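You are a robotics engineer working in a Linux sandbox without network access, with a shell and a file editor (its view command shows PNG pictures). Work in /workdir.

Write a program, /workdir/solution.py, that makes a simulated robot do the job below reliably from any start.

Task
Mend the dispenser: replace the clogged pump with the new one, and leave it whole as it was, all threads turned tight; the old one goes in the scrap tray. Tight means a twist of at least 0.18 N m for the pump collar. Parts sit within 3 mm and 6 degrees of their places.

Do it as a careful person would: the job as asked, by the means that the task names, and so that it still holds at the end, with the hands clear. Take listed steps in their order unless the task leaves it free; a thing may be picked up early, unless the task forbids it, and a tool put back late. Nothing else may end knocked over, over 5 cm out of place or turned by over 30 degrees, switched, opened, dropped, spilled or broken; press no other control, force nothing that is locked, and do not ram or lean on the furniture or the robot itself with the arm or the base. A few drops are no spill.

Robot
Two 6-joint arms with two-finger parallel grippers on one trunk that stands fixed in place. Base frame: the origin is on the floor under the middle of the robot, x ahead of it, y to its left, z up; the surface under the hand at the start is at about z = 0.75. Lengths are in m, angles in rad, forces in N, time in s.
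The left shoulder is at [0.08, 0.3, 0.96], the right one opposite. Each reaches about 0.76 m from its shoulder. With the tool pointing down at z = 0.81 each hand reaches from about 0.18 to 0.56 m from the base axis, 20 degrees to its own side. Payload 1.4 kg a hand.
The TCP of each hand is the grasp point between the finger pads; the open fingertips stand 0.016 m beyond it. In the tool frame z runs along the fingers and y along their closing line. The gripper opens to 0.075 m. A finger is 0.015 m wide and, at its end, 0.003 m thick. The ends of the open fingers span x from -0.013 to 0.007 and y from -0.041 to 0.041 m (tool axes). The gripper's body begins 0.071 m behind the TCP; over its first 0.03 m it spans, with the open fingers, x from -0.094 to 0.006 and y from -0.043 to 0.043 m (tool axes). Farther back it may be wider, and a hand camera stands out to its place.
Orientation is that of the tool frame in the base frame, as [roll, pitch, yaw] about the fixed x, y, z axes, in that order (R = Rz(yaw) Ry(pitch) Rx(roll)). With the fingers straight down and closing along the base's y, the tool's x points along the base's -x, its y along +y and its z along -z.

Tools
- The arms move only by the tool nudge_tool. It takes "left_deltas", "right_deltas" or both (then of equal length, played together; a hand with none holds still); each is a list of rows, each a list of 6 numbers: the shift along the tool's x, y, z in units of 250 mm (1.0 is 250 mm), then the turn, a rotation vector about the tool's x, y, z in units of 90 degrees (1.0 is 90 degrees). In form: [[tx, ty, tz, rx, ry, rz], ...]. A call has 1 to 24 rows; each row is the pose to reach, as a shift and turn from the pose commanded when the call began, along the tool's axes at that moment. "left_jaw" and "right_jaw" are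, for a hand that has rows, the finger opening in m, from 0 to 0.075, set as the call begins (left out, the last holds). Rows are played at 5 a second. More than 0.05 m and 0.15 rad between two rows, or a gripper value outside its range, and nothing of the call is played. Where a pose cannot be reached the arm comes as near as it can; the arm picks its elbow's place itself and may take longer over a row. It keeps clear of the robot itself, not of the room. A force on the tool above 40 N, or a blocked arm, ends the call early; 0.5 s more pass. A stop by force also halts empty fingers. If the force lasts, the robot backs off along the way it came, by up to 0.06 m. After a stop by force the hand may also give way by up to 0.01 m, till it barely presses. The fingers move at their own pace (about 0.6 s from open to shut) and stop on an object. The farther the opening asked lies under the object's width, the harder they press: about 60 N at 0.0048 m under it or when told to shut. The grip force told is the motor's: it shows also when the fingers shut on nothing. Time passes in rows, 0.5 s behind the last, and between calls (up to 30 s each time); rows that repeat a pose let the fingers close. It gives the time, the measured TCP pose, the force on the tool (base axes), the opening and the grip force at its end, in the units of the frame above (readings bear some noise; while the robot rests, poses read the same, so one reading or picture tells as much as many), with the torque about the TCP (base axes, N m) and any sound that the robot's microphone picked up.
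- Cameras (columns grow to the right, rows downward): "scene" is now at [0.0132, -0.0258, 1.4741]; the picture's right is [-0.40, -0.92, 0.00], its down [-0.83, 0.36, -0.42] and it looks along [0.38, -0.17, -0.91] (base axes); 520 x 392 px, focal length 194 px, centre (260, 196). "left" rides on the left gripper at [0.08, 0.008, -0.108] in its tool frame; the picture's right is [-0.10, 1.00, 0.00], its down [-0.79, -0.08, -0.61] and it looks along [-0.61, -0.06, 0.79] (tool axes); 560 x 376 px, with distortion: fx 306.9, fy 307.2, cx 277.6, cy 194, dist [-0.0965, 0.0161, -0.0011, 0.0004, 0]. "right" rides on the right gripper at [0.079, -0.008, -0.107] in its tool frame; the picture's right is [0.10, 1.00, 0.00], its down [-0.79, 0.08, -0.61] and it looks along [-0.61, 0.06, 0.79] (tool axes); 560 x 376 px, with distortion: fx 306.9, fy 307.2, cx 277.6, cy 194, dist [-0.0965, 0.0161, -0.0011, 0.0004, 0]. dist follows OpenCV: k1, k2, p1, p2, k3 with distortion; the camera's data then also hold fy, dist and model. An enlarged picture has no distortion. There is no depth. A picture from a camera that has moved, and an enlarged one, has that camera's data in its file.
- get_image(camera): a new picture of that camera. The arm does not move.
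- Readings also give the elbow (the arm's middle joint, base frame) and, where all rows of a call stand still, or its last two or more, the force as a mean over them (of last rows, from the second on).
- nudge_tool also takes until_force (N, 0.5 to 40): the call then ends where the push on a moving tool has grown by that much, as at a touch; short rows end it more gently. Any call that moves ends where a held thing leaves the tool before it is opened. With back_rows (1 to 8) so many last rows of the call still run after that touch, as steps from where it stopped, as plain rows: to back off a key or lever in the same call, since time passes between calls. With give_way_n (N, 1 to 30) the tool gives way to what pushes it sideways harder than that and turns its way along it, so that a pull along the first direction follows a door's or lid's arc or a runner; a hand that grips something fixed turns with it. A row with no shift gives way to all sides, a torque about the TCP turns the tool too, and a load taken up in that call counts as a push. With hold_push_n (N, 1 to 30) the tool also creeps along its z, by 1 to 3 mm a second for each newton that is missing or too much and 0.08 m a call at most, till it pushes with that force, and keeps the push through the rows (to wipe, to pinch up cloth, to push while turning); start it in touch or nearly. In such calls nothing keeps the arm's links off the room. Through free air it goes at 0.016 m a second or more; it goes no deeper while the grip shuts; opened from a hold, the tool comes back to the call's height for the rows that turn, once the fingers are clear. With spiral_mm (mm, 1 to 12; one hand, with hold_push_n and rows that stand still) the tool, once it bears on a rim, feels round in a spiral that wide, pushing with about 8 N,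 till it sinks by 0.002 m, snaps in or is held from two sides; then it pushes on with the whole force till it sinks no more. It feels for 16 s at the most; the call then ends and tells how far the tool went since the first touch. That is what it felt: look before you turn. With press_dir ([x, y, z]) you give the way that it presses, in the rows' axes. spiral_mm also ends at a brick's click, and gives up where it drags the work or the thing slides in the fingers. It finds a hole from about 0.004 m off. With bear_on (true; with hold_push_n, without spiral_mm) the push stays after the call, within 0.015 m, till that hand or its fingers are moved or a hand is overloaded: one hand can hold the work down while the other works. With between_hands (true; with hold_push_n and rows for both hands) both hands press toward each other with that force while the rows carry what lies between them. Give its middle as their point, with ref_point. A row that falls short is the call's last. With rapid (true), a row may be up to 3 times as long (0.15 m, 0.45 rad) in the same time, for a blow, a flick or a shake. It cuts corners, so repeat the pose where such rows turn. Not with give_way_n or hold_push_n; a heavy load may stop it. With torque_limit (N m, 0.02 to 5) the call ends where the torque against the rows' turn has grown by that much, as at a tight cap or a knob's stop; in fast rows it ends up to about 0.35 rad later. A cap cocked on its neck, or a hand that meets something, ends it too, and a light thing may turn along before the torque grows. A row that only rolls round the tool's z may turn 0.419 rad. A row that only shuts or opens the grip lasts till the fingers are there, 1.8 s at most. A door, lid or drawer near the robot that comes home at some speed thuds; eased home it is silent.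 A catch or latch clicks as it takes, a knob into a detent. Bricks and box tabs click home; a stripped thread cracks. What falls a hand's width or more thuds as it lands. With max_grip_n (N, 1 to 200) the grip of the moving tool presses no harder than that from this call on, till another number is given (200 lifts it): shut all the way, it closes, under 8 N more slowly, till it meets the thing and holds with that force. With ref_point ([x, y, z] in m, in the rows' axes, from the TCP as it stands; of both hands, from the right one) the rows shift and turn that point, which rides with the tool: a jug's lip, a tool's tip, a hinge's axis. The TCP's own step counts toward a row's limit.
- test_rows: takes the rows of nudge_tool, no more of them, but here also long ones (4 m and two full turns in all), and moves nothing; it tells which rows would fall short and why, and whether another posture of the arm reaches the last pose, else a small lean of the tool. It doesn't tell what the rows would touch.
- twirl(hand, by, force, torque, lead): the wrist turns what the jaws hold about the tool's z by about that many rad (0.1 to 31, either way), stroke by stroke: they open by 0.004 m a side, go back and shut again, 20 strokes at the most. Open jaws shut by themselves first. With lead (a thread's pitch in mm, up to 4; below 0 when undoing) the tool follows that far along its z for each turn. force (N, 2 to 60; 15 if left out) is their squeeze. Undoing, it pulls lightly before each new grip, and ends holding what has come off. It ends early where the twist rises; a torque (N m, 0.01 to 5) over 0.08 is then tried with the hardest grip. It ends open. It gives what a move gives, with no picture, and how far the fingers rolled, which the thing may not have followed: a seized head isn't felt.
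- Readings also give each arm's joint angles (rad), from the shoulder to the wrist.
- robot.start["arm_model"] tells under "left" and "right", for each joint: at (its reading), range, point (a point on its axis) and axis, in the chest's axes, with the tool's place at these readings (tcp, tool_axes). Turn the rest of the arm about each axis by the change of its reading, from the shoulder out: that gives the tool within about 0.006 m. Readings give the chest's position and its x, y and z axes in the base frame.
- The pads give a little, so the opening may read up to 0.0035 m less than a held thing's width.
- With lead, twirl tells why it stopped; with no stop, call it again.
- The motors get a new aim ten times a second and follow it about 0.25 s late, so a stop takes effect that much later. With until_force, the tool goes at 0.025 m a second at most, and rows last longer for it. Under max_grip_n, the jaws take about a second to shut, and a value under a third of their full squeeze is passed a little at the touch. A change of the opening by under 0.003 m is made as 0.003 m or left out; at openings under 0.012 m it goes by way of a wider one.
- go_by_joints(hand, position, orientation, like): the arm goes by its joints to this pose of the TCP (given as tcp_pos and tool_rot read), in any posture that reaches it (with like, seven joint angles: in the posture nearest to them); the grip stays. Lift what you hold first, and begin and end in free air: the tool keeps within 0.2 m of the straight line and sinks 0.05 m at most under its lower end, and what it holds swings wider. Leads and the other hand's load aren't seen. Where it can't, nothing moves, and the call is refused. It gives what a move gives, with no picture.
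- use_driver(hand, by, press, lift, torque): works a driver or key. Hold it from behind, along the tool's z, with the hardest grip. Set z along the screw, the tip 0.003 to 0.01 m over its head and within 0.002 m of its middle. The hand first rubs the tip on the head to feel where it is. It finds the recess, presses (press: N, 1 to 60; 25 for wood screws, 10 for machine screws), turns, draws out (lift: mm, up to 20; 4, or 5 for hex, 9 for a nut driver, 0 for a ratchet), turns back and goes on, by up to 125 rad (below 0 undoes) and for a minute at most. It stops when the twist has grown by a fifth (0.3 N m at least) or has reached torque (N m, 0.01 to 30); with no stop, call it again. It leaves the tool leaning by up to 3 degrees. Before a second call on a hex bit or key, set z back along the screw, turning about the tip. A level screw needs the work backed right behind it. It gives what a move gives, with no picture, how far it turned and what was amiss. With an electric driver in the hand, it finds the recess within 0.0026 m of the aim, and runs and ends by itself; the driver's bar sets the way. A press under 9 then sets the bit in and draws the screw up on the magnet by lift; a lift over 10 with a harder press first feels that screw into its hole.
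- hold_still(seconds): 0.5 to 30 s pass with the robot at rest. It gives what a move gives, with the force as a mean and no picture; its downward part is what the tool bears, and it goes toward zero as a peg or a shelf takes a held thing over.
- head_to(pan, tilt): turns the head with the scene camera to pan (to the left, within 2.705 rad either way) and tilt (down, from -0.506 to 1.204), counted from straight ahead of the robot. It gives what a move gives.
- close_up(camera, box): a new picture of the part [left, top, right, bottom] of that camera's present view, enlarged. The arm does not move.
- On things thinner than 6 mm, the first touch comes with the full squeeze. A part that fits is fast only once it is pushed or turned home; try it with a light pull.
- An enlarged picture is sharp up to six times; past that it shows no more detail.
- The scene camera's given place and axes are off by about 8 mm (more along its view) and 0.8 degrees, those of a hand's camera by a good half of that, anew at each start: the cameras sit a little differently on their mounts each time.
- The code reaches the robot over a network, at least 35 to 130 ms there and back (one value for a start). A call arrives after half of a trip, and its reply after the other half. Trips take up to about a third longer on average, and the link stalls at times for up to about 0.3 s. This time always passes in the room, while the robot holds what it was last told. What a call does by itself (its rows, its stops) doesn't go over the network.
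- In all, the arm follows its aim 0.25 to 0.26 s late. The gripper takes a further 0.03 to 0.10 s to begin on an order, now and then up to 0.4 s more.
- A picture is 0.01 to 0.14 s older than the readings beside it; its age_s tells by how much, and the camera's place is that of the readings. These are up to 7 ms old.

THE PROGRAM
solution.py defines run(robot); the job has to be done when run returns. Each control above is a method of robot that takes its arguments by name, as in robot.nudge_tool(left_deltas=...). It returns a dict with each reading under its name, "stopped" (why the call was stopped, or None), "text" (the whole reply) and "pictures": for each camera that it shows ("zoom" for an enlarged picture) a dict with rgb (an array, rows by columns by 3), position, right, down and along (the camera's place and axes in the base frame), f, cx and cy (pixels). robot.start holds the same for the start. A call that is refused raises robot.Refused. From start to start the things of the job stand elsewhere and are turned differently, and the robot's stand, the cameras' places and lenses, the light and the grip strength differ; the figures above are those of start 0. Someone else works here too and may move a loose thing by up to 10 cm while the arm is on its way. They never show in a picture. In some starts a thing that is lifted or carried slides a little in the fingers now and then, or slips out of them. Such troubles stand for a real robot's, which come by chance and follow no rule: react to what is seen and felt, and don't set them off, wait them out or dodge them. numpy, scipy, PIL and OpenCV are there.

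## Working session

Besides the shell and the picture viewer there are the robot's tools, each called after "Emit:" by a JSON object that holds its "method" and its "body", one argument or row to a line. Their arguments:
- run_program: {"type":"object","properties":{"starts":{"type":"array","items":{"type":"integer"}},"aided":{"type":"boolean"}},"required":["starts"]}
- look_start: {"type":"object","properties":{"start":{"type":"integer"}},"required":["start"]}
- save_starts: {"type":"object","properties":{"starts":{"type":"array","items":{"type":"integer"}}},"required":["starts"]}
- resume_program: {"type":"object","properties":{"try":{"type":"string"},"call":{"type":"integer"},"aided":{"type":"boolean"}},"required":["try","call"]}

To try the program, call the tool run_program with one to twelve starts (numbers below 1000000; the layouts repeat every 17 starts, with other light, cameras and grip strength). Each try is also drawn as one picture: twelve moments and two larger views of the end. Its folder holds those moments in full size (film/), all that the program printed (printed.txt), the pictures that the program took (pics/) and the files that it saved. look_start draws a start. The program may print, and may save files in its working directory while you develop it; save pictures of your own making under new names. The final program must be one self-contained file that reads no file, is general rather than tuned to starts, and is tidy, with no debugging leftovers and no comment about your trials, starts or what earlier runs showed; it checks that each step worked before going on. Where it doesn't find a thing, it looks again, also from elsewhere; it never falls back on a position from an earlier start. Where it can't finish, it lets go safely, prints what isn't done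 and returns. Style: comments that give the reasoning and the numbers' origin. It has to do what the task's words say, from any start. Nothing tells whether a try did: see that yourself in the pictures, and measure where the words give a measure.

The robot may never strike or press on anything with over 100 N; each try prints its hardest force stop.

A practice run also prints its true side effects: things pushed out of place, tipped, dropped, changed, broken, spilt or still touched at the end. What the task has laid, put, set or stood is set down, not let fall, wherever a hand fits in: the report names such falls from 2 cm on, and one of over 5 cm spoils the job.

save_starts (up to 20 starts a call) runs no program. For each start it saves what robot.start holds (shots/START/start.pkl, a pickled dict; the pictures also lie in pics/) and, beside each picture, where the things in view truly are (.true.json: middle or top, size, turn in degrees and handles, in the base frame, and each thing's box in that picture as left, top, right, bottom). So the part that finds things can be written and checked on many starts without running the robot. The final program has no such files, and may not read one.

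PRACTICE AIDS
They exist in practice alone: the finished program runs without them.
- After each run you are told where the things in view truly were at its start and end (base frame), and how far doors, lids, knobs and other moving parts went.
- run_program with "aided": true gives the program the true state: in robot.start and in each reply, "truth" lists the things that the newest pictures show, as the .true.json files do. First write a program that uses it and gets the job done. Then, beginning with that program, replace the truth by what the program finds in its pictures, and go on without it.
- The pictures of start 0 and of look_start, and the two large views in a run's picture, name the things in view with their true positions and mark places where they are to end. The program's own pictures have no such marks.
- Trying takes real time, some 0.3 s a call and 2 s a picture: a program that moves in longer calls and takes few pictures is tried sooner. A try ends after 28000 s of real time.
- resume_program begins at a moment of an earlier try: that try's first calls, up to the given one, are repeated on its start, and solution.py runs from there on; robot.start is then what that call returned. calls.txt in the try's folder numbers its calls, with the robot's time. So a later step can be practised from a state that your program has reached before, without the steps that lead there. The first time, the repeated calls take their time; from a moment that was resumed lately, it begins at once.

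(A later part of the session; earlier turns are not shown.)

```bash
cd /workdir; cat src/85_* src/90_*
```

```text
# ------------------------------------------------------------------ mender

class Mender(Handler):
    """The job. The right hand steadies the bottle from the side, the left one works from above.

    What is still to do follows from where each part is, so after any trouble
    the robot can stand back, look at the table anew and go on."""

    PITCH, THREAD = 0.003, 0.009  # m that the collar rises in a turn, and in all till it is free
    # N m as read. The wrist's friction reads up to 0.15, so at TIGHT the collar has 0.3 and more.
    BITES, TIGHT = 0.17, 0.45
    # Heights (m) of a part's foot over the bottle's at which it is lined up:
    # just clear of what it goes over or into, and just above the narrowest place.
    GATES = {"new pump": (0.133, 0.075), "collar": (0.168, 0.131), "head": (0.165,), "cover": (0.175, 0.112)}

    def __init__(self, robot):
        super().__init__(robot)
        self.seats = {name: shift(z=z) for name, z in SEAT.items()}
        self.home, self.steadied, self.fitted = None, False, set()

    def on_bottle(self, name):
        return self.world.parent(name) == "bottle"

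    def rise(self):
        """Straight up, as nothing is known yet of what stands round the hands."""
        for hand in HANDS:
            self.move(hand, tool(self.world.place(hand) + 0.085 * UP, 0, 12 * DEG), load=FREE)

    def survey(self):
        for hand in HANDS:
            self.rest(hand)
        overview = self.table_picture()
        for name in ("scrap", "spares", "bottle"):
            if not self.locate(name, overview):
                raise Trouble(f"the {name} is not to be seen")
        self.space.chart(overview)

    def proceed(self):
        world = self.world
        if world.parent("old pump") != "scrap":
            for name in ("cover", "head", "collar"):
                if self.on_bottle(name):
                    self.take_off(name)
                if world.held("left") == name:
                    self.park(name)
            self.scrap_old_pump()
        for name in ("new pump", "collar", "head", "cover"):
            if name not in self.fitted:
                if name != "collar" or not self.on_bottle(name):
                    self.put_on(name)
                if name == "collar":
                    self.screw_on()
                if name == "head":
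                    self.aim_nozzle()
                self.check_seat(name)
        self.rest("left")
        self.release()
        if norm(untwist(inv(self.home) @ world.pose("bottle")) * np.repeat([1, 0.05], 3)) > 0.01:
            self.carry_home()
        for hand in HANDS:
            self.rest(hand)

    def withdraw(self):
        """Takes the hands off the work. They keep the parts that they carry."""
        self.steadied = False
        for hand in HANDS:
            with suppress(Trouble):
                self.feel(hand)
            with suppress(Trouble):
                if self.world.held(hand) == "bottle":
                    T = self.world.pose("bottle")
                    self.set_down(hand, standing(T[:3, 3], yaw_of(T)))
                elif self.world.held(hand):
                    self.lift(hand)
                elif self.fingers_at[hand]:
                    self.open(hand)
                    self.back_off(hand)
                self.rest(hand)

    def work(self):
        self.rise()
        for _ in range(4):
            try:
                self.survey()
                self.proceed()
                return
            except Trouble as trouble:
                print(f"{trouble}; looking again")
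                self.withdraw()

    # The bottle

    def holder(self, T, heading):
        """The steadying grip: the fingertips end short of the bottle's middle, out of the left hand's way."""
        return shift(*-0.011 * toward(heading)) @ grip_frame("bottle", T, heading, 78 * DEG)

    def work_spot(self):
        """Where the bottle should stand for both hands to work on it, and the holder's heading there."""
        world, space = self.world, self.space
        now, family = world.pose("bottle"), world.family("bottle")
        # Both arms are at their ease a little left of the middle, with the holder pointing away from its shoulder.
        cost = lambda xy, heading: 0.06 * norm(np.subtract(xy, (0.35, 0.07))) + 0.015 * abs(wrap(heading - 35 * DEG))
        options = [(cost(xy, heading), standing(xy, heading)) for heading in np.arange(20, 55, 7.5) * DEG
                   for xy in lattice(np.arange(0.33, 0.44, 0.01), np.arange(-0.02, 0.2, 0.015)).reshape(-1, 2)]
        stay = 0.006 if self.home is None else 0.02  # what it is worth not to carry it, and not to carry it again
        options += [(cost(now[:2, 3], yaw_of(T)) - stay, T) for T in (now @ spin(k * np.pi / 2) for k in range(4))]
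        obstacles = space.obstacles([*family, *HANDS])

        def worth(T):
            room = min(space.read_map(space.to_edge, T[:3, 3]) - 0.045,
                       space.gap(apply(T, SHAPES["bottle"][0].skin), obstacles))
            ahead = world.chains["left"].ahead(T[:3, 3])
            needs = [("left", tool(apply(T, [0, 0, z]), ahead + 30 * DEG, lean * DEG)) for z, lean in ((0.19, 0), (0.27, 25))]
            for hand, pose in needs + [("right", back(self.holder(T, yaw_of(T)), way)) for way in (0, 0.035)]:
                if room > 0:
                    room = min(room, space.room(hand, [pose], 0.075, [*family, *HANDS]))
            return room

        return best(options, worth, 0, "there is no place where both hands can work on the bottle")

    def take_bottle(self, hand, goal):
        self.take(hand, "bottle", goal)
        if self.home is None:
            self.home = self.world.pose("bottle")
        self.world.gripped(hand, "bottle")

    def carry_bottle(self, ends):
        """Takes the bottle to one of some (cost, frame) places, with whichever hand can."""
        hand, goal, end = self.choose_grip(HANDS, "bottle", ends)
        self.take_bottle(hand, goal)
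        self.lift(hand)
        self.set_down(hand, end)
        if hand == "left":
            self.rest(hand)

    def carry_home(self):
        """Back to where it stood; if the hand has no room there, well within the 5 cm and 30 degrees allowed."""
        offsets = [np.zeros(3)] + [0.02 * toward(angle) for angle in np.arange(0, 360, 60) * DEG]
        self.carry_bottle([(norm(offset) + 0.06 * abs(turn), shift(*offset) @ self.home @ spin(turn))
                           for offset in offsets for turn in (0, -14 * DEG, 14 * DEG)])

    def steady(self):
        """The right hand holds the bottle at the work spot."""
        if self.steadied:
            return
        world, spot = self.world, self.work_spot()
        if norm(spot[:3, 3] - world.place("bottle")) > MM or abs(wrap(yaw_of(spot) - yaw_of(world.pose("bottle")), np.pi / 2)) > DEG:
            self.carry_bottle([(0, spot @ spin(k * np.pi / 2)) for k in range(4)])
        T = world.pose("bottle")
        self.take_bottle("right", self.holder(T, yaw_of(spot) + wrap(yaw_of(T) - yaw_of(spot), np.pi / 2)))
        self.steadied = True
        self.bear("right", 6 * UP)  # with its own weight, that keeps it down when parts are pulled off
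        world.stands("bottle")
        world.loosen("right rest", doubt(2, 2, 1, 1))
        self.must_see("right", "bottle")

    def release(self):
        if self.steadied:
            self.steadied = False
            self.open("right")
            self.back_off("right")

    # Taking apart

    def pull(self, most):
        """Pulls the left hand up, ever harder up to `most` newtons. Tells whether it came away."""
        start = self.world.pose("left")
        for force in range(3, most + 1, 3):
            self.move("left", shift(z=2 * MM) @ start, load=-force * UP, pace=0.008)
            if self.world.place("left")[2] > start[2, 3] + 0.007:
                return True
        self.bear("left", FREE)
        return False

    def find_nozzle(self):
        """Looks at the head, from other sides if need be, till it is plain where its nozzle points."""
        world, tried = self.world, []
        for _ in range(4):
            T = world.pose("head")
            if tried or norm(world.place("left") - T[:3, 3]) > 0.09:
                options = [(self.awkward("left", goal) + sum(0.01 * (1 + np.cos(heading - old)) ** 2 for old in tried), goal)
                           for heading in np.arange(0, 360, 15) * DEG for goal in [grip_frame("head", T, heading, 12 * DEG)]]
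                goal = best(options, lambda goal: self.grip_room("left", "head", back(goal, 0.03)))
                self.travel("left", self.stance("left", goal, GRIPS["head"].opening, 0.06), jaw=GRIPS["head"].opening)
                self.must_see("left", "head", margin=0.035)
            tried.append(angles_of(world.pose("left"))[0])
            view = self.must_see("left", "head", around=world.skin("head"), margin=0.02).view
            turn = nozzle_turn(view, inv(world.camera("left")) @ world.pose("head"))
            if turn is not None:
                world.rehang("head", world.parent("head"), turn)
                return
        raise Trouble("the head's nozzle is not to be seen")

    def take_off(self, name):
        world = self.world
        self.steady()
        if name == "collar":
            return self.unscrew()
        if name == "head":  # it turns at a touch, but its place is with the nozzle over a side of the bottle
            self.find_nozzle()
            turn = yaw_of(world.between("bottle", "head"))
            self.seats["head"] = shift(z=SEAT["head"]) @ spin(turn - wrap(turn, np.pi / 2))
        self.take("left", name, self.choose_grip(["left"], name)[1])
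        world.gripped("left", name)
        start = world.pose("left")
        if not self.pull(21):
            world.rehang(name, "bottle")
            raise Trouble(f"the {name} does not come off")
        self.lift("left", start)

    def over_bottle(self, z, heading):
        """The frame on the bottle's axis for what the left hand holds, with the hand at this heading."""
        return self.facing("left", self.world.pose("bottle") @ shift(z=z), heading)

    def park(self, name):
        """Stands a part on the table, near by and out of the right hand's way."""
        world, space = self.world, self.space
        bottle, left = world.place("bottle"), world.chains["left"]
        radius = SHAPES[name][0].points[:, 0].max()
        places = lattice(np.arange(0.22, 0.52, 0.015), np.arange(bottle[1] + 0.06, 0.5, 0.015)).reshape(-1, 2)
        places = places[space.read_map(space.to_edge, places) > radius + 0.02]
        # The cover is tall, so it goes farther off and leaves the near room to the others.
        liked = bottle[:2] + ([0, 0.27] if name == "cover" else [0, 0.14])
        options = [(0.05 * norm(xy - liked) + 2 * MM * abs(off), (xy, left.ahead(xy) + off))
                   for xy in places for off in np.arange(-80, 81, 20) * DEG]
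        obstacles, load = space.obstacles(["left", name]), SHAPES[name][0].skin
        frame_of = lambda option: self.facing("left", standing(option[0]), option[1])

        def worth(option):
            room = space.gap(load + [*option[0], TABLE_Z], obstacles) - 0.015
            if room < 0:
                return room
            return min(room, self.grip_room("left", name, self.holding("left", frame_of(option)), 0.06))

        self.set_down("left", frame_of(best(options, worth, 0, f"there is no room to put the {name} down")))

    def scrap_old_pump(self):
        world = self.world
        if world.held("right") != "old pump":
            self.rest("left")
            self.release()
            self.take("right", "old pump", self.choose_grip(["right"], "old pump")[1])
            world.gripped("right", "old pump")
            self.lift("right")

        def lying(place, z=0.0):
            """The pump in the tray, on its flange and the end of its tube, the hand on top but for a roll."""
            x, y, turn, roll = place
            pump = world.pose("scrap") @ shift(x, y, SCRAP_FLOOR + z + 0.009) @ spin(turn)
            pump = pump @ frame(rotation([0, 83.6 * DEG, 0])) @ shift(z=-0.068)
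            fingers = world.between("old pump", "right")[:3, 2]
            return pump @ spin(roll - bearing(fingers))

        # The tray's floor is 183 by 113 mm: these places leave 10 mm or more round the pump.
        places = [(x, y, end + skew * DEG, roll * DEG) for x in (-0.012, 0, 0.012) for end in (0, np.pi)
                  for y, skew in ((0, 0), (0, 15), (0, -15), (0, 30), (0, -30), (0.022, 0), (-0.022, 0))
                  for roll in (0, -15, 15)]
        hand_at = lambda place, z=0.0: self.holding("right", lying(place, z))
        options = [(np.abs([x, y, wrap(turn, np.pi), roll]) @ [0.15, 0.1, 0.005, 0.02]
                    + self.awkward("right", hand_at((x, y, turn, roll))), (x, y, turn, roll))
                   for x, y, turn, roll in places]
        worth = lambda place: self.space.room("right", [hand_at(place, z) for z in (0.012, 0.06)],
                                              GRIPS["old pump"].opening, ["scrap"])
        place = best(options, worth, -3 * MM, "the scrap tray is out of reach")
        self.bring("right", lying(place, 0.06))
        self.must_see("right", "scrap", margin=0.03)
        self.bring("right", lying(place, 0.025))
        self.see("right", "scrap")
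        if abs(self.lower("right", hand_at(place))) > 0.01:
            raise Trouble("the old pump does not rest in the scrap tray")
        self.feel("right")
        self.open("right", "scrap")
        world.loosen("old pump", doubt(4, 2, 4, 1))
        self.back_off("right")
        self.see("right", "old pump")

    # The collar's thread

    def at_collar(self, heading):
        return grip_frame("collar", self.world.pose("collar"), heading, 0)

    def stroke(self):
        """The headings between which the left hand can turn the collar without meeting the right one."""
        ahead = self.world.chains["left"].ahead(self.world.place("collar"))
        headings = ahead + np.arange(-120, 121, 5) * DEG
        rooms = np.array([self.space.room("left", [self.at_collar(heading)], GRIPS["collar"].opening,
                                          self.world.family("bottle")) for heading in headings])
        runs = np.cumsum(rooms < min(4 * MM, rooms.max() / 2))
        free = headings[runs == runs[rooms.argmax()]][1:]
        if len(free) < 6:
            raise Trouble("there is no room to turn the collar")
        return free[0], free[-1]

    def regrip(self, heading, force=None):
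        self.open("left")
        self.move("left", self.at_collar(heading), load=FREE)
        self.see("left", "collar", around=self.world.skin("collar"), margin=0.03)
        self.settle("left", self.at_collar(heading), 1.5 * MM)
        self.shut("left", "collar", force)

    def wind(self, angle):
        """Takes in that the collar was turned by this much, to the left."""
        parent, T = self.world.things["collar"]
        self.world.things["collar"] = parent, shift(z=self.PITCH * angle / (2 * np.pi)) @ T
        self.world.loosen("collar", doubt(0, 0.4, 0, 0))

    def unscrew(self):
        first, last = self.stroke()
        self.take("left", "collar", self.at_collar(first))
        for _ in range(int(5 * 2 * np.pi / (last - first))):  # the thread has about three turns
            self.wind(last - first)
            self.move("left", self.at_collar(last))
            grip = self.world.between("left", "collar")
            if self.pull(6):
                self.world.put("collar", "left", grip, doubt(1.5, 2, 2, 1))
                self.world.gripped("left", "collar")
                return self.lift("left")
            self.regrip(first)
        raise Trouble("the collar does not come off")

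    # Putting together

    def fetch(self, name):
        world, ends = self.world, []
        if name == "head":
            self.find_nozzle()
            ends = [(0, world.pose("bottle") @ self.seats[name])]
        self.take("left", name, self.choose_grip(["left"], name, ends)[1])
        world.gripped("left", name)
        self.lift("left")

    def neck(self):
        """Points round the top of the dispenser."""
        return apply(self.world.pose("bottle"), lattice([-0.02, 0.02], [-0.02, 0.02], [0.095, 0.175]).reshape(-1, 3))

    def line_up(self, name):
        """Brings the held part down the bottle's axis to its last gate. Returns its frame by height."""
        world = self.world
        family = world.family("bottle")
        ahead = world.chains["left"].ahead(world.place("bottle"))
        # The head goes on with its nozzle as it was if there is room for that; else it is turned afterwards.
        liked = angles_of(self.holding("left", world.pose("bottle") @ self.seats[name]))[0] if name == "head" else ahead
        options = [(abs(off) * (0.015 if name == "head" else 0.002), liked + off) for off in np.arange(-180, 180, 10) * DEG]
        heading = best(options, lambda heading: self.space.room("left", [
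            self.holding("left", self.over_bottle(z, heading)) for z in (SEAT[name], self.GATES[name][0])
        ], GRIPS[name].opening, family))
        turn = yaw_of(inv(world.pose("bottle")) @ self.over_bottle(0, heading))
        at = lambda z: world.pose("bottle") @ shift(z=z) @ spin(turn) if name == "head" else self.over_bottle(z, heading)
        self.bring("left", at(self.GATES[name][0] + 0.008))
        for z in self.GATES[name]:
            self.move("left", self.holding("left", at(z + 0.004)), pace=0.008)
            for _ in range(2):
                for camera, margin in (("right", 0.015), ("left", 0.025)):
                    self.see(camera, name, "bottle", around=self.neck(), margin=margin)
                self.settle("left", self.holding("left", at(z)), 0.6 * MM)
        return at

    def put_on(self, name):
        world = self.world
        self.steady()
        if world.held("left") != name:
            self.fetch(name)
        at = self.line_up(name)
        z = SEAT[name] + self.THREAD * (name == "collar")
        above = lambda: world.between("bottle", name)[2, 3] - z
        press = lambda force, T=np.eye(4): self.move("left", self.holding("left", at(z + above()) @ T), load=force * UP)
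        self.lower("left", self.holding("left", at(z)))
        self.see("right", name, "bottle", around=self.neck())
        # Caught on a rim, it is wriggled under a light push, in a widening spiral.
        for k in range(12):
            if above() < 4 * MM:
                break
            press(4, frame(rotation((-1) ** k * 10 * DEG * UP), 0.3 * MM * k * toward(2.4 * k)))
        else:
            raise Trouble(f"the {name} does not go on")
        if name == "head":
            press(12)
        if name == "cover":  # it snaps home at 15 to 20 N, and pops off at a small pull
            self.heard = ""
            for force in range(12, 37, 4):
                press(force)
                if "snap" in self.heard:
                    break
        self.feel("left")
        self.open("left", "bottle", 2 * UP)
        if above() < 0:  # it can't be lower than its seat: the fingers have slid down on it
            world.put(name, "bottle", shift(z=z) @ spin(yaw_of(world.between("bottle", name))), world.SEATED)
        self.back_off("left")
        if name == "cover" and self.heard.rfind("snap") <= self.heard.rfind("pop"):
            raise Trouble("the cover has not snapped home")

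    def aim_nozzle(self):
        """Turns the head on its stem till the nozzle points as it did, to a third of the 6 degrees allowed."""
        world = self.world
        for left in range(3, -1, -1):
            self.find_nozzle()
            off = yaw_of(inv(self.seats["head"]) @ world.between("bottle", "head"))
            if abs(off) < (2 if left else 4) * DEG:
                return
            if left:
                end = world.pose("head") @ spin(-np.clip(off, -np.pi / 2, np.pi / 2))
                self.take("left", "head", self.choose_grip(["left"], "head", [(0, end)])[1])
                world.rehang("head", "left")
                self.move("left", self.holding("left", end))
                self.settle("left", self.holding("left", end))
                self.open("left", "bottle")
                self.back_off("left")
        raise Trouble("the nozzle does not point as it did")

    def check_seat(self, name):
        """Sees from two sides that a part fits the pictures better on its seat than 5 or 10 mm above it."""
        world, scores, share = self.world, np.zeros(3), 0
        seat = shift(z=SEAT[name]) @ spin(yaw_of(world.between("bottle", name)))
        for camera in HANDS:
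            self.see(camera, "bottle", around=self.neck())
            view, fits = self.picture(camera, self.neck(), 0.012), []
            with world.supposing():
                for z in (0, 5 * MM, 10 * MM):
                    world.put(name, "bottle", shift(z=z) @ seat, doubt(0.3, 0.5, 0.7, 1))
                    fits.append(world.match(camera, view, world.family("bottle"))[0])
            scores += [max(fit.score, 0) for fit in fits]
            share += fits[0].share[name] / 2
        if scores.argmax() > 0 or share < self.SEEN:
            raise Trouble(f"the {name} does not sit right")
        world.put(name, "bottle", self.seats[name], world.SEATED)
        self.fitted.add(name)

    def screw_on(self):
        """Turns the collar down in steps, small ones once it begins to bite, until the twist is well over 0.18 N m."""
        world = self.world
        self.steady()
        first, heading = stroke = self.stroke()
        self.take("left", "collar", self.at_collar(heading))
        twist = 0
        for _ in range(150):  # three turns take about 70 steps
            step = 15 * DEG if twist < self.BITES else 4 * DEG
            if heading - step < first - 5 * DEG:
                heading = stroke[1]
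                self.regrip(heading)
            heading -= step
            self.wind(-step)
            self.move("left", self.at_collar(heading), load=3 * UP)
            if abs(world.width("left") - GRIPS["collar"].width) > 2.5 * MM:
                raise Trouble("the fingers slid off the collar")
            twist = world.readings["left_moment"][2]
            if twist > self.BITES:
                twist = self.call("hold_still", seconds=1)["left_moment"][2]
                if twist > self.TIGHT:
                    break
        else:
            raise Trouble("the collar does not get tight")
        self.open("left")
        self.back_off("left")


def run(robot):
    Mender(robot).work()
```

```bash
cd /workdir; cat dev/dbg.py dev/wrap.py dev/L.py dev/resume.py dev/sum.sh dev/lg.sh dev/ed.py dev/show2.py; ls runs | tail -40
```

```text
import pickle,copy,sys,traceback
np.set_printoptions(precision=2,suppress=True,linewidth=170)
TN={'bottle':'hand wash dispenser','cover':'dust cover','head':'pump head','collar':'pump collar','old pump':'clogged pump','new pump':'new pump','spares':'green spares tray','scrap':'scrap tray'}
def truth_pose(t): return standing(t['centre'],t['yaw']*DEG,t['foot_top_z'][0])
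def drawfit(view,fit,text='',sc=1):
    im=cv2.resize(view.rgb,None,fx=sc,fy=sc,interpolation=cv2.INTER_CUBIC)
    if hasattr(fit,'marks'):
        for u,g in zip(fit.where,fit.good): cv2.circle(im,tuple(int(round(v)) for v in (u+.5)*sc-.5),1,(0,255,0) if g else (255,0,255),-1)
    cv2.putText(im,text,(3,im.shape[0]-6),0,0.42,(255,255,0),1,cv2.LINE_AA)
    return im
def tile(ims,cols,out='/workdir/m.png'):
    h=max(i.shape[0] for i in ims);w=max(i.shape[1] for i in ims)
    W=np.zeros((h*((len(ims)+cols-1)//cols),w*cols,3),np.uint8)
    for k,i in enumerate(ims): W[h*(k//cols):h*(k//cols)+i.shape[0],w*(k%cols):w*(k%cols)+i.shape[1]]=i
    cv2.imwrite(out,W[...,::-1])
_Fit_init=Fit.__init__
def _fi(self,view,bodies,scene,z,*a,**k):
    _Fit_init(self,view,bodies,scene,z,*a,**k)
    if hasattr(self,'marks'): self.where=self.marks.pixels(scene(self.z)[0])
Fit.__init__=_fi
def shares(fit): return ' '.join('%s %.2f/%d'%(n,fit.share[n],fit.count[n]) for n in fit.share)
class Log:
    """dev only: logs every call, and world + picture at each match."""
    lines=[]; looks=[]; calls=[]; truth={}; n=0; pic=None; tag=''
    @classmethod
    def say(c,*a):
        c.lines.append(' '.join(str(x) for x in a)); open('log.txt','w').write('\n'.join(c.lines)+'\n')
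    @classmethod
    def save(c): pickle.dump(c.states,open('states.pkl','wb')); pickle.dump(c.looks,open('looks.pkl','wb')); pickle.dump(c.calls,open('calls.pkl','wb'))
def extra(r): return ' | '.join(l for l in r['text'].split('\n') if l.strip() and not any(l.startswith(k) for k in('t:','left_','right_','chest','head pan','left joints','right joints','truth')))[:400]
if 'Rig' in globals():
    _call=Rig.call
    def _c(self,name,**kw):
        r=_call(self,name,**kw); Log.n+=1
        Log.calls.append((name,kw,{a:b for a,b in r.items() if a not in('pictures','arm_model')}))
        if r.get('truth'):
            for t in r['truth']: Log.truth[t['name']]=dict(t,n=Log.n)
        for k,p in (r.get('pictures') or {}).items():
            Log.pic=dict({a:b for a,b in p.items() if a!='rgb'},file='%03d_%s.png'%(Log.n,k))
        if name not in('get_image','close_up'):
            h=kw.get('hand') or ('right' if 'right_deltas' in kw else 'left')
            o={k:(np.round(v,3).tolist() if not isinstance(v,(str,bool)) else v) for k,v in kw.items() if 'deltas' not in k and k!='hand'}
            d=kw.get(h+'_deltas')
            if h+'_tcp_pos' in r:
                Log.say(' #%d t%.0f %s %s'%(Log.n,r['t'],name[:5],h[0]),'' if d is None else '%dx%s'%(len(d),np.round(np.array(d[-1])*[250,250,250,90,90,90],1).tolist()),o or '','p',np.round(self.world.place(h)*1e3,1).tolist(),'F',r[h+'_contact_force'],'Mz',r[h+'_moment'][2],'w %.1f g %.0f'%(r[h+'_width']*1e3,r[h+'_grip_force']),extra(r))
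        return r
    Rig.call=_c
    _match=World.match
    def _m(self,camera,view,names,*a,**k):
        st={k_:copy.deepcopy(v) for k_,v in self.__dict__.items() if k_ not in('chains','readings')}
        st['readings']={a_:b for a_,b in self.readings.items() if a_ not in('pictures','truth','arm_model','text')}
        if Log.pic and sum(e['n']==Log.n for e in Log.looks[-8:])<6: Log.looks.append(dict(n=Log.n,tag=Log.tag,camera=camera,names=list(names),pic=Log.pic,state=st,truth=dict(Log.truth)))
        fit,basis=_match(self,camera,view,names,*a,**k)
        if Log.pic: Log.say(' #%d look %s x%.1f z2 %.0f'%(Log.n,camera,view.f/307,fit.z@fit.z),shares(fit))
        return fit,basis
    World.match=_m
def tell(rig,*names):
    for n in names:
        t=Log.truth.get(TN[n]); s='    = %s'%n
        if n in rig.world.things:
            T=rig.world.pose(n); s+=' est %s yaw %.0f tilt %.1f'%(np.round(T[:3,3]*1e3,1).tolist(),yaw_of(T)/DEG,tilt_of(T)/DEG)
        if t: s+=' TRUE(#%d) %s z %s yaw %s tilt %s'%(t['n'],t['centre'],t['foot_top_z'],t['yaw'],t['tilt'])
        Log.say(s)

def state_of(m):
    w={k:v for k,v in m.world.__dict__.items() if k not in('chains','readings')}
    w['chains']={h:c.__dict__ for h,c in m.world.chains.items()}
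    w['readings']={a:b for a,b in m.world.readings.items() if a not in('pictures','truth','arm_model','text')}
    own={k:v for k,v in m.__dict__.items() if k not in('robot','world','space','lenses','rise','survey')}
    return dict(world=w,own=own,maps=(m.space.to_edge.astype(np.float16),m.space.to_clutter.astype(np.float16)),lenses={c:(v.f,v.centre,v.size) for c,v in m.lenses.items()},n=Log.n)
def restore(robot,S):
    m=Mender.__new__(Mender); m.robot=robot; m.__dict__.update(S['own']); w=m.world=World.__new__(World); w.__dict__.update(S['world']); w.chains={}
    for h,d in S['world']['chains'].items(): w.chains[h]=Chain.__new__(Chain); w.chains[h].__dict__.update(d)
    m.space=Space(w); m.space.to_edge,m.space.to_clutter=[a.astype(float) for a in S['maps']]; m.lenses={}
    for c,(f,ce,si) in S['lenses'].items(): v=m.lenses[c]=View.__new__(View); v.f,v.centre,v.size=f,ce,si
    Log.base=S['n']+S.get('base',0)
    return m
Log.states={}; Log.base=0; Log.depth=0
def _step(name):
    f=getattr(Mender,name)
    def g(self,*a,**k):
        if name=='steady' and self.steadied or name=='release' and not self.steadied: return f(self,*a,**k)
        label=name+' '+' '.join(x for x in a if isinstance(x,str))
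        Log.say('>>',label,'@%d'%Log.n,'t%.0f'%self.world.readings.get('t',0)); Log.states.setdefault(Log.n,pickle.dumps(dict(state_of(self),base=Log.base)))
        if name=='withdraw': Log.say('!! TROUBLE',sys.exc_info()[1],[(t.name,t.lineno) for t in traceback.extract_tb(sys.exc_info()[2])if t.name not in('g','_c')][2:])
        r=f(self,*a,**k)
        if name in('survey',): tell(self,'bottle','spares','scrap')
        if name in('carry_bottle','steady'): tell(self,'bottle')
        if name in('park','check_seat','take_off'): tell(self,a[0])
        if name=='find_nozzle': tell(self,'head','bottle')
        return r
    setattr(Mender,name,g)
if 'Mender' in globals():
    for _n in('survey','carry_bottle','steady','take_off','park','scrap_old_pump','put_on','screw_on','release','fetch','line_up','withdraw','check_seat','set_down','unscrew','find_nozzle','aim_nozzle'):
        if hasattr(Mender,_n): _step(_n)

if 'Mender' in globals():
    _put=World.put
    def _p(self,name,parent,T,sigma):
        if sigma is World.SEATED and name in self.things and self.parent(name)=='bottle' and Log.n: Log.say('SEATED',name,untwist(inv(T)@self.between('bottle',name))*[1e3,1e3,1e3,57,57,57])
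        _put(self,name,parent,T,sigma)
    World.put=_p
_run=run
def run(robot):
    try: _run(robot)
    except Exception:
        import traceback; Log.say(traceback.format_exc()); print(traceback.format_exc()[-600:])
    finally: Log.save()
import sys,pickle,json,glob,time,copy
for f in sorted(glob.glob('/workdir/src/[1-8]*.py')): exec(compile(open(f).read(),f,'exec'))
exec(compile(open('/workdir/dev/dbg.py').read(),'dbg.py','exec'))
def load(run): return pickle.load(open(f'/workdir/runs/{run}/log.pkl','rb'))
def rundir(run): return sorted(glob.glob(f'/workdir/runs/{run}*'))[0]
start0=pickle.load(open('/workdir/shots/0/start.pkl','rb'))
def looks(run):
    d=rundir(run); L=pickle.load(open(d+'/looks.pkl','rb'))
    for e in L: e['dir']=d
    return {e['n']:e for e in L[::-1]}
def view_of(e): return View(dict(e['pic'],rgb=cv2.imread(e['dir']+'/pics/'+e['pic']['file'])[...,::-1]))
def world_of(e):
    w=World.__new__(World); w.__dict__.update(copy.deepcopy(e['state']))
    w.chains={h:Chain(start0['arm_model'][h],np.array(start0['chest position'])) for h in HANDS}
    return w
def calls(run): return pickle.load(open(rundir(run)+'/calls.pkl','rb'))
_files={}
def picfile(d,n):
    if d not in _files:
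        C=pickle.load(open(d+'/calls.pkl','rb')); ns=[i+1 for i,c in enumerate(C) if c[0] in('get_image','close_up')]
        F=sorted((f for f in glob.glob(d+'/pics/*.png') if '/000_' not in f),key=lambda f:int(f.split('/')[-1].split('_')[0]))
        if len(F)!=len(ns): print('pics',len(F),'calls',len(ns))
        _files[d]=dict(zip(ns,F))
    return _files[d][n]
def view_of(e): return View(dict(e['pic'],rgb=cv2.imread(picfile(e['dir'],e['n']))[...,::-1]))
class NoRobot:
    class Refused(Exception): pass
def state(run,n=None,step=None):
    d=rundir(run)
    if step: n=int(__import__('re').search(r'>> %s\s*@(\d+)'%step,open(d+'/log.txt').read())[1])
    Log.say=lambda *a:0
    return restore(NoRobot,pickle.loads(pickle.load(open(d+'/states.pkl','rb'))[n]))
# resume.py RUN N [body.py]: dev build that goes on from the state saved at call N of RUN
import sys,pickle,glob,base64,zlib,subprocess
d=sorted(glob.glob(f'/workdir/runs/{sys.argv[1]}*'))[0]; S=pickle.load(open(d+'/states.pkl','rb'))[int(sys.argv[2])]
body=open(sys.argv[3]).read() if len(sys.argv)>3 else 'def go(m):\n    m.rise=lambda:0; s=m.survey\n    def first(): m.survey=s\n    m.survey=first; m.work()\n'
open('/workdir/dev/_resume.py','w').write(f"\nimport base64,zlib\nSTATE=pickle.loads(zlib.decompress(base64.b64decode({base64.b64encode(zlib.compress(S))!r})))\n{body}\ndef run(robot): go(restore(robot,STATE))\n")
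subprocess.run(['/workdir/build.sh','dev','dev/_resume.py']); s=pickle.loads(S); print(d.split('/')[-1],'call',s['n']+s['base'])
#!/bin/bash
# sum.sh RUN : troubles, sounds and seats of all tries of a run
for d in /workdir/runs/$1*; do echo "== $(basename $d) $(grep -c . $d/calls.txt) calls"; grep -E '^!!|heard|Error|stopped|out of reach' $d/log.txt | grep -Ev 'heard: (pop|snap) *$' | sed -e 's/, /,/g; s/\.0,/,/g' | cut -c1-${2:-260} | head -${3:-8}; done
#!/bin/bash
# lg.sh RUN FROM TO [grep -v pattern]: compact log lines of calls FROM..TO
awk -v a=$2 -v b=$3 '{if(match($0,/^ #[0-9]+/)){n=substr($0,3,RLENGTH-2)+0}; if(n>=a&&n<=b)print}' /workdir/runs/$1*/log.txt | grep -Ev "${4:-zzzz}" | sed -e 's/, /,/g; s/\.0,/,/g; s/\.0\]/]/g; s/ nudge / /; s/^ *//' | cut -c1-330
def edit(name,*pairs):
    import glob
    p=glob.glob(f'/workdir/src/{name}*')[0]; s=open(p).read()
    for a,b in zip(pairs[::2],pairs[1::2]):
        if isinstance(a,tuple):
            i=s.index(a[0]); j=s.index(a[1],i+1) if a[1] else len(s); s=s[:i]+b+s[j:]
        else:
            assert s.count(a)==1,(name,s.count(a),a); s=s.replace(a,b)
    open(p,'w').write(s)
from L import *
# show2.py COLS RUN:n ... : best of all logged hypotheses at those looks
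ims=[]
for a in sys.argv[2:]:
    run,n=a.split(':'); d=rundir(run); E=[dict(e,dir=d) for e in pickle.load(open(d+'/looks.pkl','rb')) if e['n']==int(n)]
    if not E: ims.append(cv2.imread(picfile(d,int(n)))[...,::-1].copy()); continue
    v=view_of(E[0]); fits=[world_of(e).match(e['camera'],v,e['names'])[0] for e in E]; fit=max(fits,key=lambda f:f.score)
    print(a,[(round(f.score),round(float(f.found),2)) for f in fits if f.score>-1e9])
    ims.append(drawfit(v,fit,'%s z2 %.0f '%(n,fit.z@fit.z)+shares(fit)))
sc=float(__import__('os').environ.get('SC',.8)); tile([cv2.resize(i,None,fx=sc,fy=sc,interpolation=cv2.INTER_AREA) for i in ims],int(sys.argv[1]))
015_start28
015_start31
015_start33
016_start9
017_start6
018_start6
019_start6
020_start0
020_start1
020_start2
020_start3
021_start0
021_start1
021_start2
021_start3
021_start4
021_start5
021_start7
021_start8
022_start34
022_start35
022_start37
022_start38
022_start39
022_start41
022_start42
022_start43
023_start10
023_start100003
023_start11
023_start12
023_start13
023_start14
023_start15
023_start16
023_start250017
023_start480121
023_start777001
023_start912345
024_start11
```

View /workdir/start0/pics/000_scene.png

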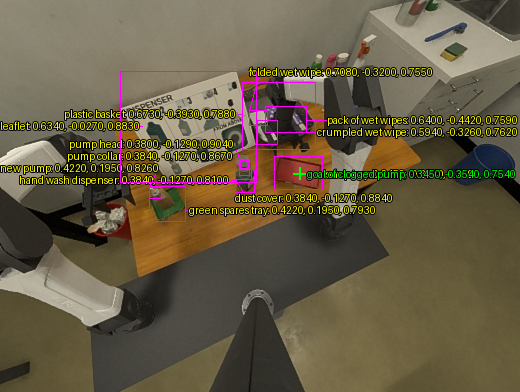

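```bash
cd /workdir; cp -r src dev/src_023; ls runs/023_start13 runs/023_start13/film; dev/sum.sh 023 220 3; cat dev/d2.py | head -40
```

```text
runs/023_start13:
calls.pkl
calls.txt
film
film.png
log.txt
looks.pkl
pics
printed.txt
solution.py
states.pkl

runs/023_start13/film:
00_0s.png
01_41s.png
02_75s.png
03_108s.png
04_161s.png
05_230s.png
06_322s.png
07_450s.png
08_618s.png
09_692s.png
10_785s.png
11_842s.png
== 023_start10 690 calls
== 023_start100003 450 calls
!! TROUBLE the collar is not where it was [('put_on',1727),('fetch',1693),('take',1276),('must_see',1141)]
!! TROUBLE the collar is not where it was [('put_on',1727),('fetch',1693),('take',1274),('must_see',1141)]
!! TROUBLE the collar is not where it was [('put_on',1727),('fetch',1693),('take',1274),('must_see',1141)]
== 023_start11 37 calls
 #26 t41 nudge r 12x[-89.2,6,-0.2,-0.5,-10.2,1.6]  p [519.7,230.5,829.6] F [-0.5,-1.7,-1.2] Mz 0.01 w 57.5 g 33 stops so far: 1 | stopped in row 12 (right hand): the arm was blocked; the commanded pose is now the measure
!! TROUBLE the right hand was stopped: stopped in row 12 (right hand): the arm was blocked; the commanded pose is now the measured one [('take_off',1561),('steady',1513),('carry_bottle',1496),('lift',1330),('move',1040),
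 #28 t44 nudge r 8x[-78.4,3.5,-6.9,-0.6,-12.7,2.2]  p [513.7,223.4,830.1] F [0.2,1.9,-1.9] Mz -0.01 w 57.8 g 34 stops so far: 2 | stopped in row 8 (right hand): the arm was blocked; the commanded pose is now the measured
== 023_start12 157 calls
!! TROUBLE the head does not rest on the table [('park',1600),('set_down',1357)]
!! TROUBLE there is no room to put the head down [('park',1600),('best',873)]
!! TROUBLE there is no room to put the head down [('park',1600),('best',873)]
== 023_start13 615 calls
!! TROUBLE the head is not where it was [('put_on',1727),('fetch',1691),('find_nozzle',1550),('must_see',1141)]
!! TROUBLE the head is not where it was [('put_on',1727),('fetch',1691),('find_nozzle',1550),('must_see',1141)]
!! TROUBLE the head is not where it was [('put_on',1727),('fetch',1691),('find_nozzle',1550),('must_see',1141)]
== 023_start14 50 calls
!! TROUBLE the bottle is not to be seen []
!! TROUBLE the bottle is not to be seen []
!! TROUBLE the bottle is not to be seen []
== 023_start15 674 calls
!! TROUBLE the cover is not where it was [('put_on',1727),('fetch',1693),('take',1276),('must_see',1141)]
!! TROUBLE there is no room to take the cover [('put_on',1727),('fetch',1693),('choose_grip',1256),('best',873)]
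!! TROUBLE there is no room to take the cover [('put_on',1727),('fetch',1693),('choose_grip',1256),('best',873)]
== 023_start16 685 calls
== 023_start250017 685 calls
== 023_start480121 620 calls
!! TROUBLE the head is not where it was [('put_on',1727),('fetch',1693),('take',1276),('must_see',1141)]
!! TROUBLE the head is not where it was [('put_on',1727),('fetch',1691),('find_nozzle',1550),('must_see',1141)]
!! TROUBLE the head is not where it was [('put_on',1727),('fetch',1691),('find_nozzle',1550),('must_see',1141)]
== 023_start777001 701 calls
!! TROUBLE the bottle is not to be seen []
== 023_start912345 683 calls
!! TROUBLE the cover is not where it was [('put_on',1727),('fetch',1693),('take',1276),('must_see',1141)]
!! TROUBLE there is no room to take the cover [('put_on',1727),('fetch',1693),('choose_grip',1256),('best',873)]
!! TROUBLE there is no room to take the cover [('put_on',1727),('fetch',1693),('choose_grip',1256),('best',873)]
from L import *
class Fake:
    def __init__(s,P): s.start=P['start']; s.P=P
class Sc(Mender):
    def picture(s,camera,points,margin):
        P=s.robot.P; c=points.mean(0)
        if norm(points.max(0)-points.min(0))>.6: return View(P['table'])
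        k=min(('bottle','spares','scrap'),key=lambda n:norm(np.array(P['T'][TN[n]]['centre'])-c))
        return View(P[k]) if norm(np.array(P['T'][TN[k]]['centre'])-c)<.06 else View(P['table'])
def survey(P):
    P['T']={t['name']:t for t in P['start']['truth']+P['truth']}
    s=Sc(Fake(P)); w=s.world; w.note(P['readings']); v=View(P['table']); w.scene_told=v.told
    for n in('scrap','spares','bottle'):
        t=time.time(); ok=s.locate(n,v); tr=P['T'][TN[n]]
        if __name__=='__main__': print(n,ok,ok and np.r_[(w.place(n)[:2]-tr['centre'][:2])*1e3,wrap(yaw_of(w.pose(n))-tr['yaw']*DEG,np.pi/2)/DEG].round(0),'%.1fs'%(time.time()-t),end=' | ')
    s.space.chart(v); return s
def mapim(s,extra=[]):
    sp=s.space; im=np.zeros(sp.to_edge.shape+(3,),np.uint8); im[sp.to_edge>0]=(150,110,40); im[sp.to_clutter<0]=(255,0,0)
    im=cv2.resize(im,None,fx=2,fy=2,interpolation=cv2.INTER_NEAREST)
    for solid,T in sp.ROBOT+[p for n in s.world.things for p in s.world.bulk(n)]+extra:
        q=(apply(T,solid.points)[:,1::-1]-[-.7,0])/.0025; cv2.polylines(im,[cv2.convexHull(q.astype(np.int32))],True,(255,255,255),1)
    return np.ascontiguousarray(im[280::-1,500:60:-1])
if __name__=='__main__':
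    ims=[]
    for f in sorted(glob.glob('../runs/015*/scan.pkl')):
        s=survey(pickle.load(open(f,'rb'))); print()
        ex=[]
        try:
            t=time.time(); spot=s.work_spot(); ex=[(SHAPES['bottle'][0],spot)]+hand_bulk(s.holder(spot,yaw_of(spot)),.075); print('  spot',spot[:2,3]*1e3,yaw_of(spot)/DEG,'%.1fs'%(time.time()-t))
            t=time.time(); h,g,e=s.choose_grip(HANDS,'bottle',[spot@spin(k*np.pi/2) for k in range(4)]); print('  ',h,np.array(angles_of(g))/DEG,s.grip_room(h,'bottle',g)*1e3,'%.1fs'%(time.time()-t)); ex+=hand_bulk(g,.075)
        except Trouble as e: print('  ',e)
        ims.append(mapim(s,ex))
    tile(ims,3)
```

```bash
cd /workdir/dev; cat raw.py; for s in 13 15 100003 480121 912345; do echo $s; grep -A3 '>> survey' ../runs/023_start$s/log.txt | grep '>>' | head -2;  grep 'head_ ' ../runs/023_start$s/log.txt | cut -c1-20 | head -3; done
```

```text
# raw.py COLS SCALE RUN:n ... : raw pictures
import sys,pickle,glob,cv2,numpy as np
def pf(run,n):
    d=sorted(glob.glob(f'/workdir/runs/{run}*'))[0]
    C=pickle.load(open(d+'/calls.pkl','rb')); ns=[i+1 for i,c in enumerate(C) if c[0] in('get_image','close_up')]
    F=sorted((f for f in glob.glob(d+'/pics/*.png') if '/000_' not in f),key=lambda f:int(f.split('/')[-1].split('_')[0]))
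    k=min(range(len(ns)),key=lambda i:abs(ns[i]-n-.1)); return F[k],ns[k]
ims=[];sc=float(sys.argv[2]);cols=int(sys.argv[1])
for a in sys.argv[3:]:
    run,n=a.split(':'); f,n=pf(run,int(n)); im=cv2.imread(f); im=(255*(im/255.)**.7).astype(np.uint8); im=cv2.resize(im,None,fx=sc,fy=sc,interpolation=cv2.INTER_AREA)
    cv2.putText(im,'%s:%d %s'%(run[-8:],n,f.split('_')[-1][:-4]),(3,im.shape[0]-5),0,.38,(0,255,255),1,cv2.LINE_AA); ims.append(im)
h=max(i.shape[0] for i in ims);w=max(i.shape[1] for i in ims)
W=np.zeros((h*((len(ims)+cols-1)//cols),w*cols,3),np.uint8)
for k,i in enumerate(ims): W[h*(k//cols):h*(k//cols)+i.shape[0],w*(k%cols):w*(k%cols)+i.shape[1]]=i
cv2.imwrite('/workdir/m.png',W)
13
>> survey  @2 t3
>> survey  @524 t689
 #5 t9 head_ l  {'pa
 #527 t692 head_ l  
 #558 t744 head_ l  
15
>> survey  @2 t3
>> survey  @587 t805
 #5 t9 head_ l  {'pa
 #590 t808 head_ l  
 #619 t852 head_ l  
100003
>> survey  @2 t3
>> survey  @354 t508
 #5 t9 head_ l  {'pa
 #357 t511 head_ l  
 #391 t566 head_ l  
480121
>> survey  @2 t3
>> survey  @524 t706
 #5 t9 head_ l  {'pa
 #527 t708 head_ l  
 #558 t759 head_ l  
912345
>> survey  @2 t3
>> survey  @592 t780
 #5 t9 head_ l  {'pa
 #595 t783 head_ l  
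 #626 t831 head_ l  
```

```bash
cd /workdir/dev; python3 raw.py 2 1.3 023_start13:529 023_start15:592 023_start100003:359 023_start480121:529
```

```text
(no output)
```

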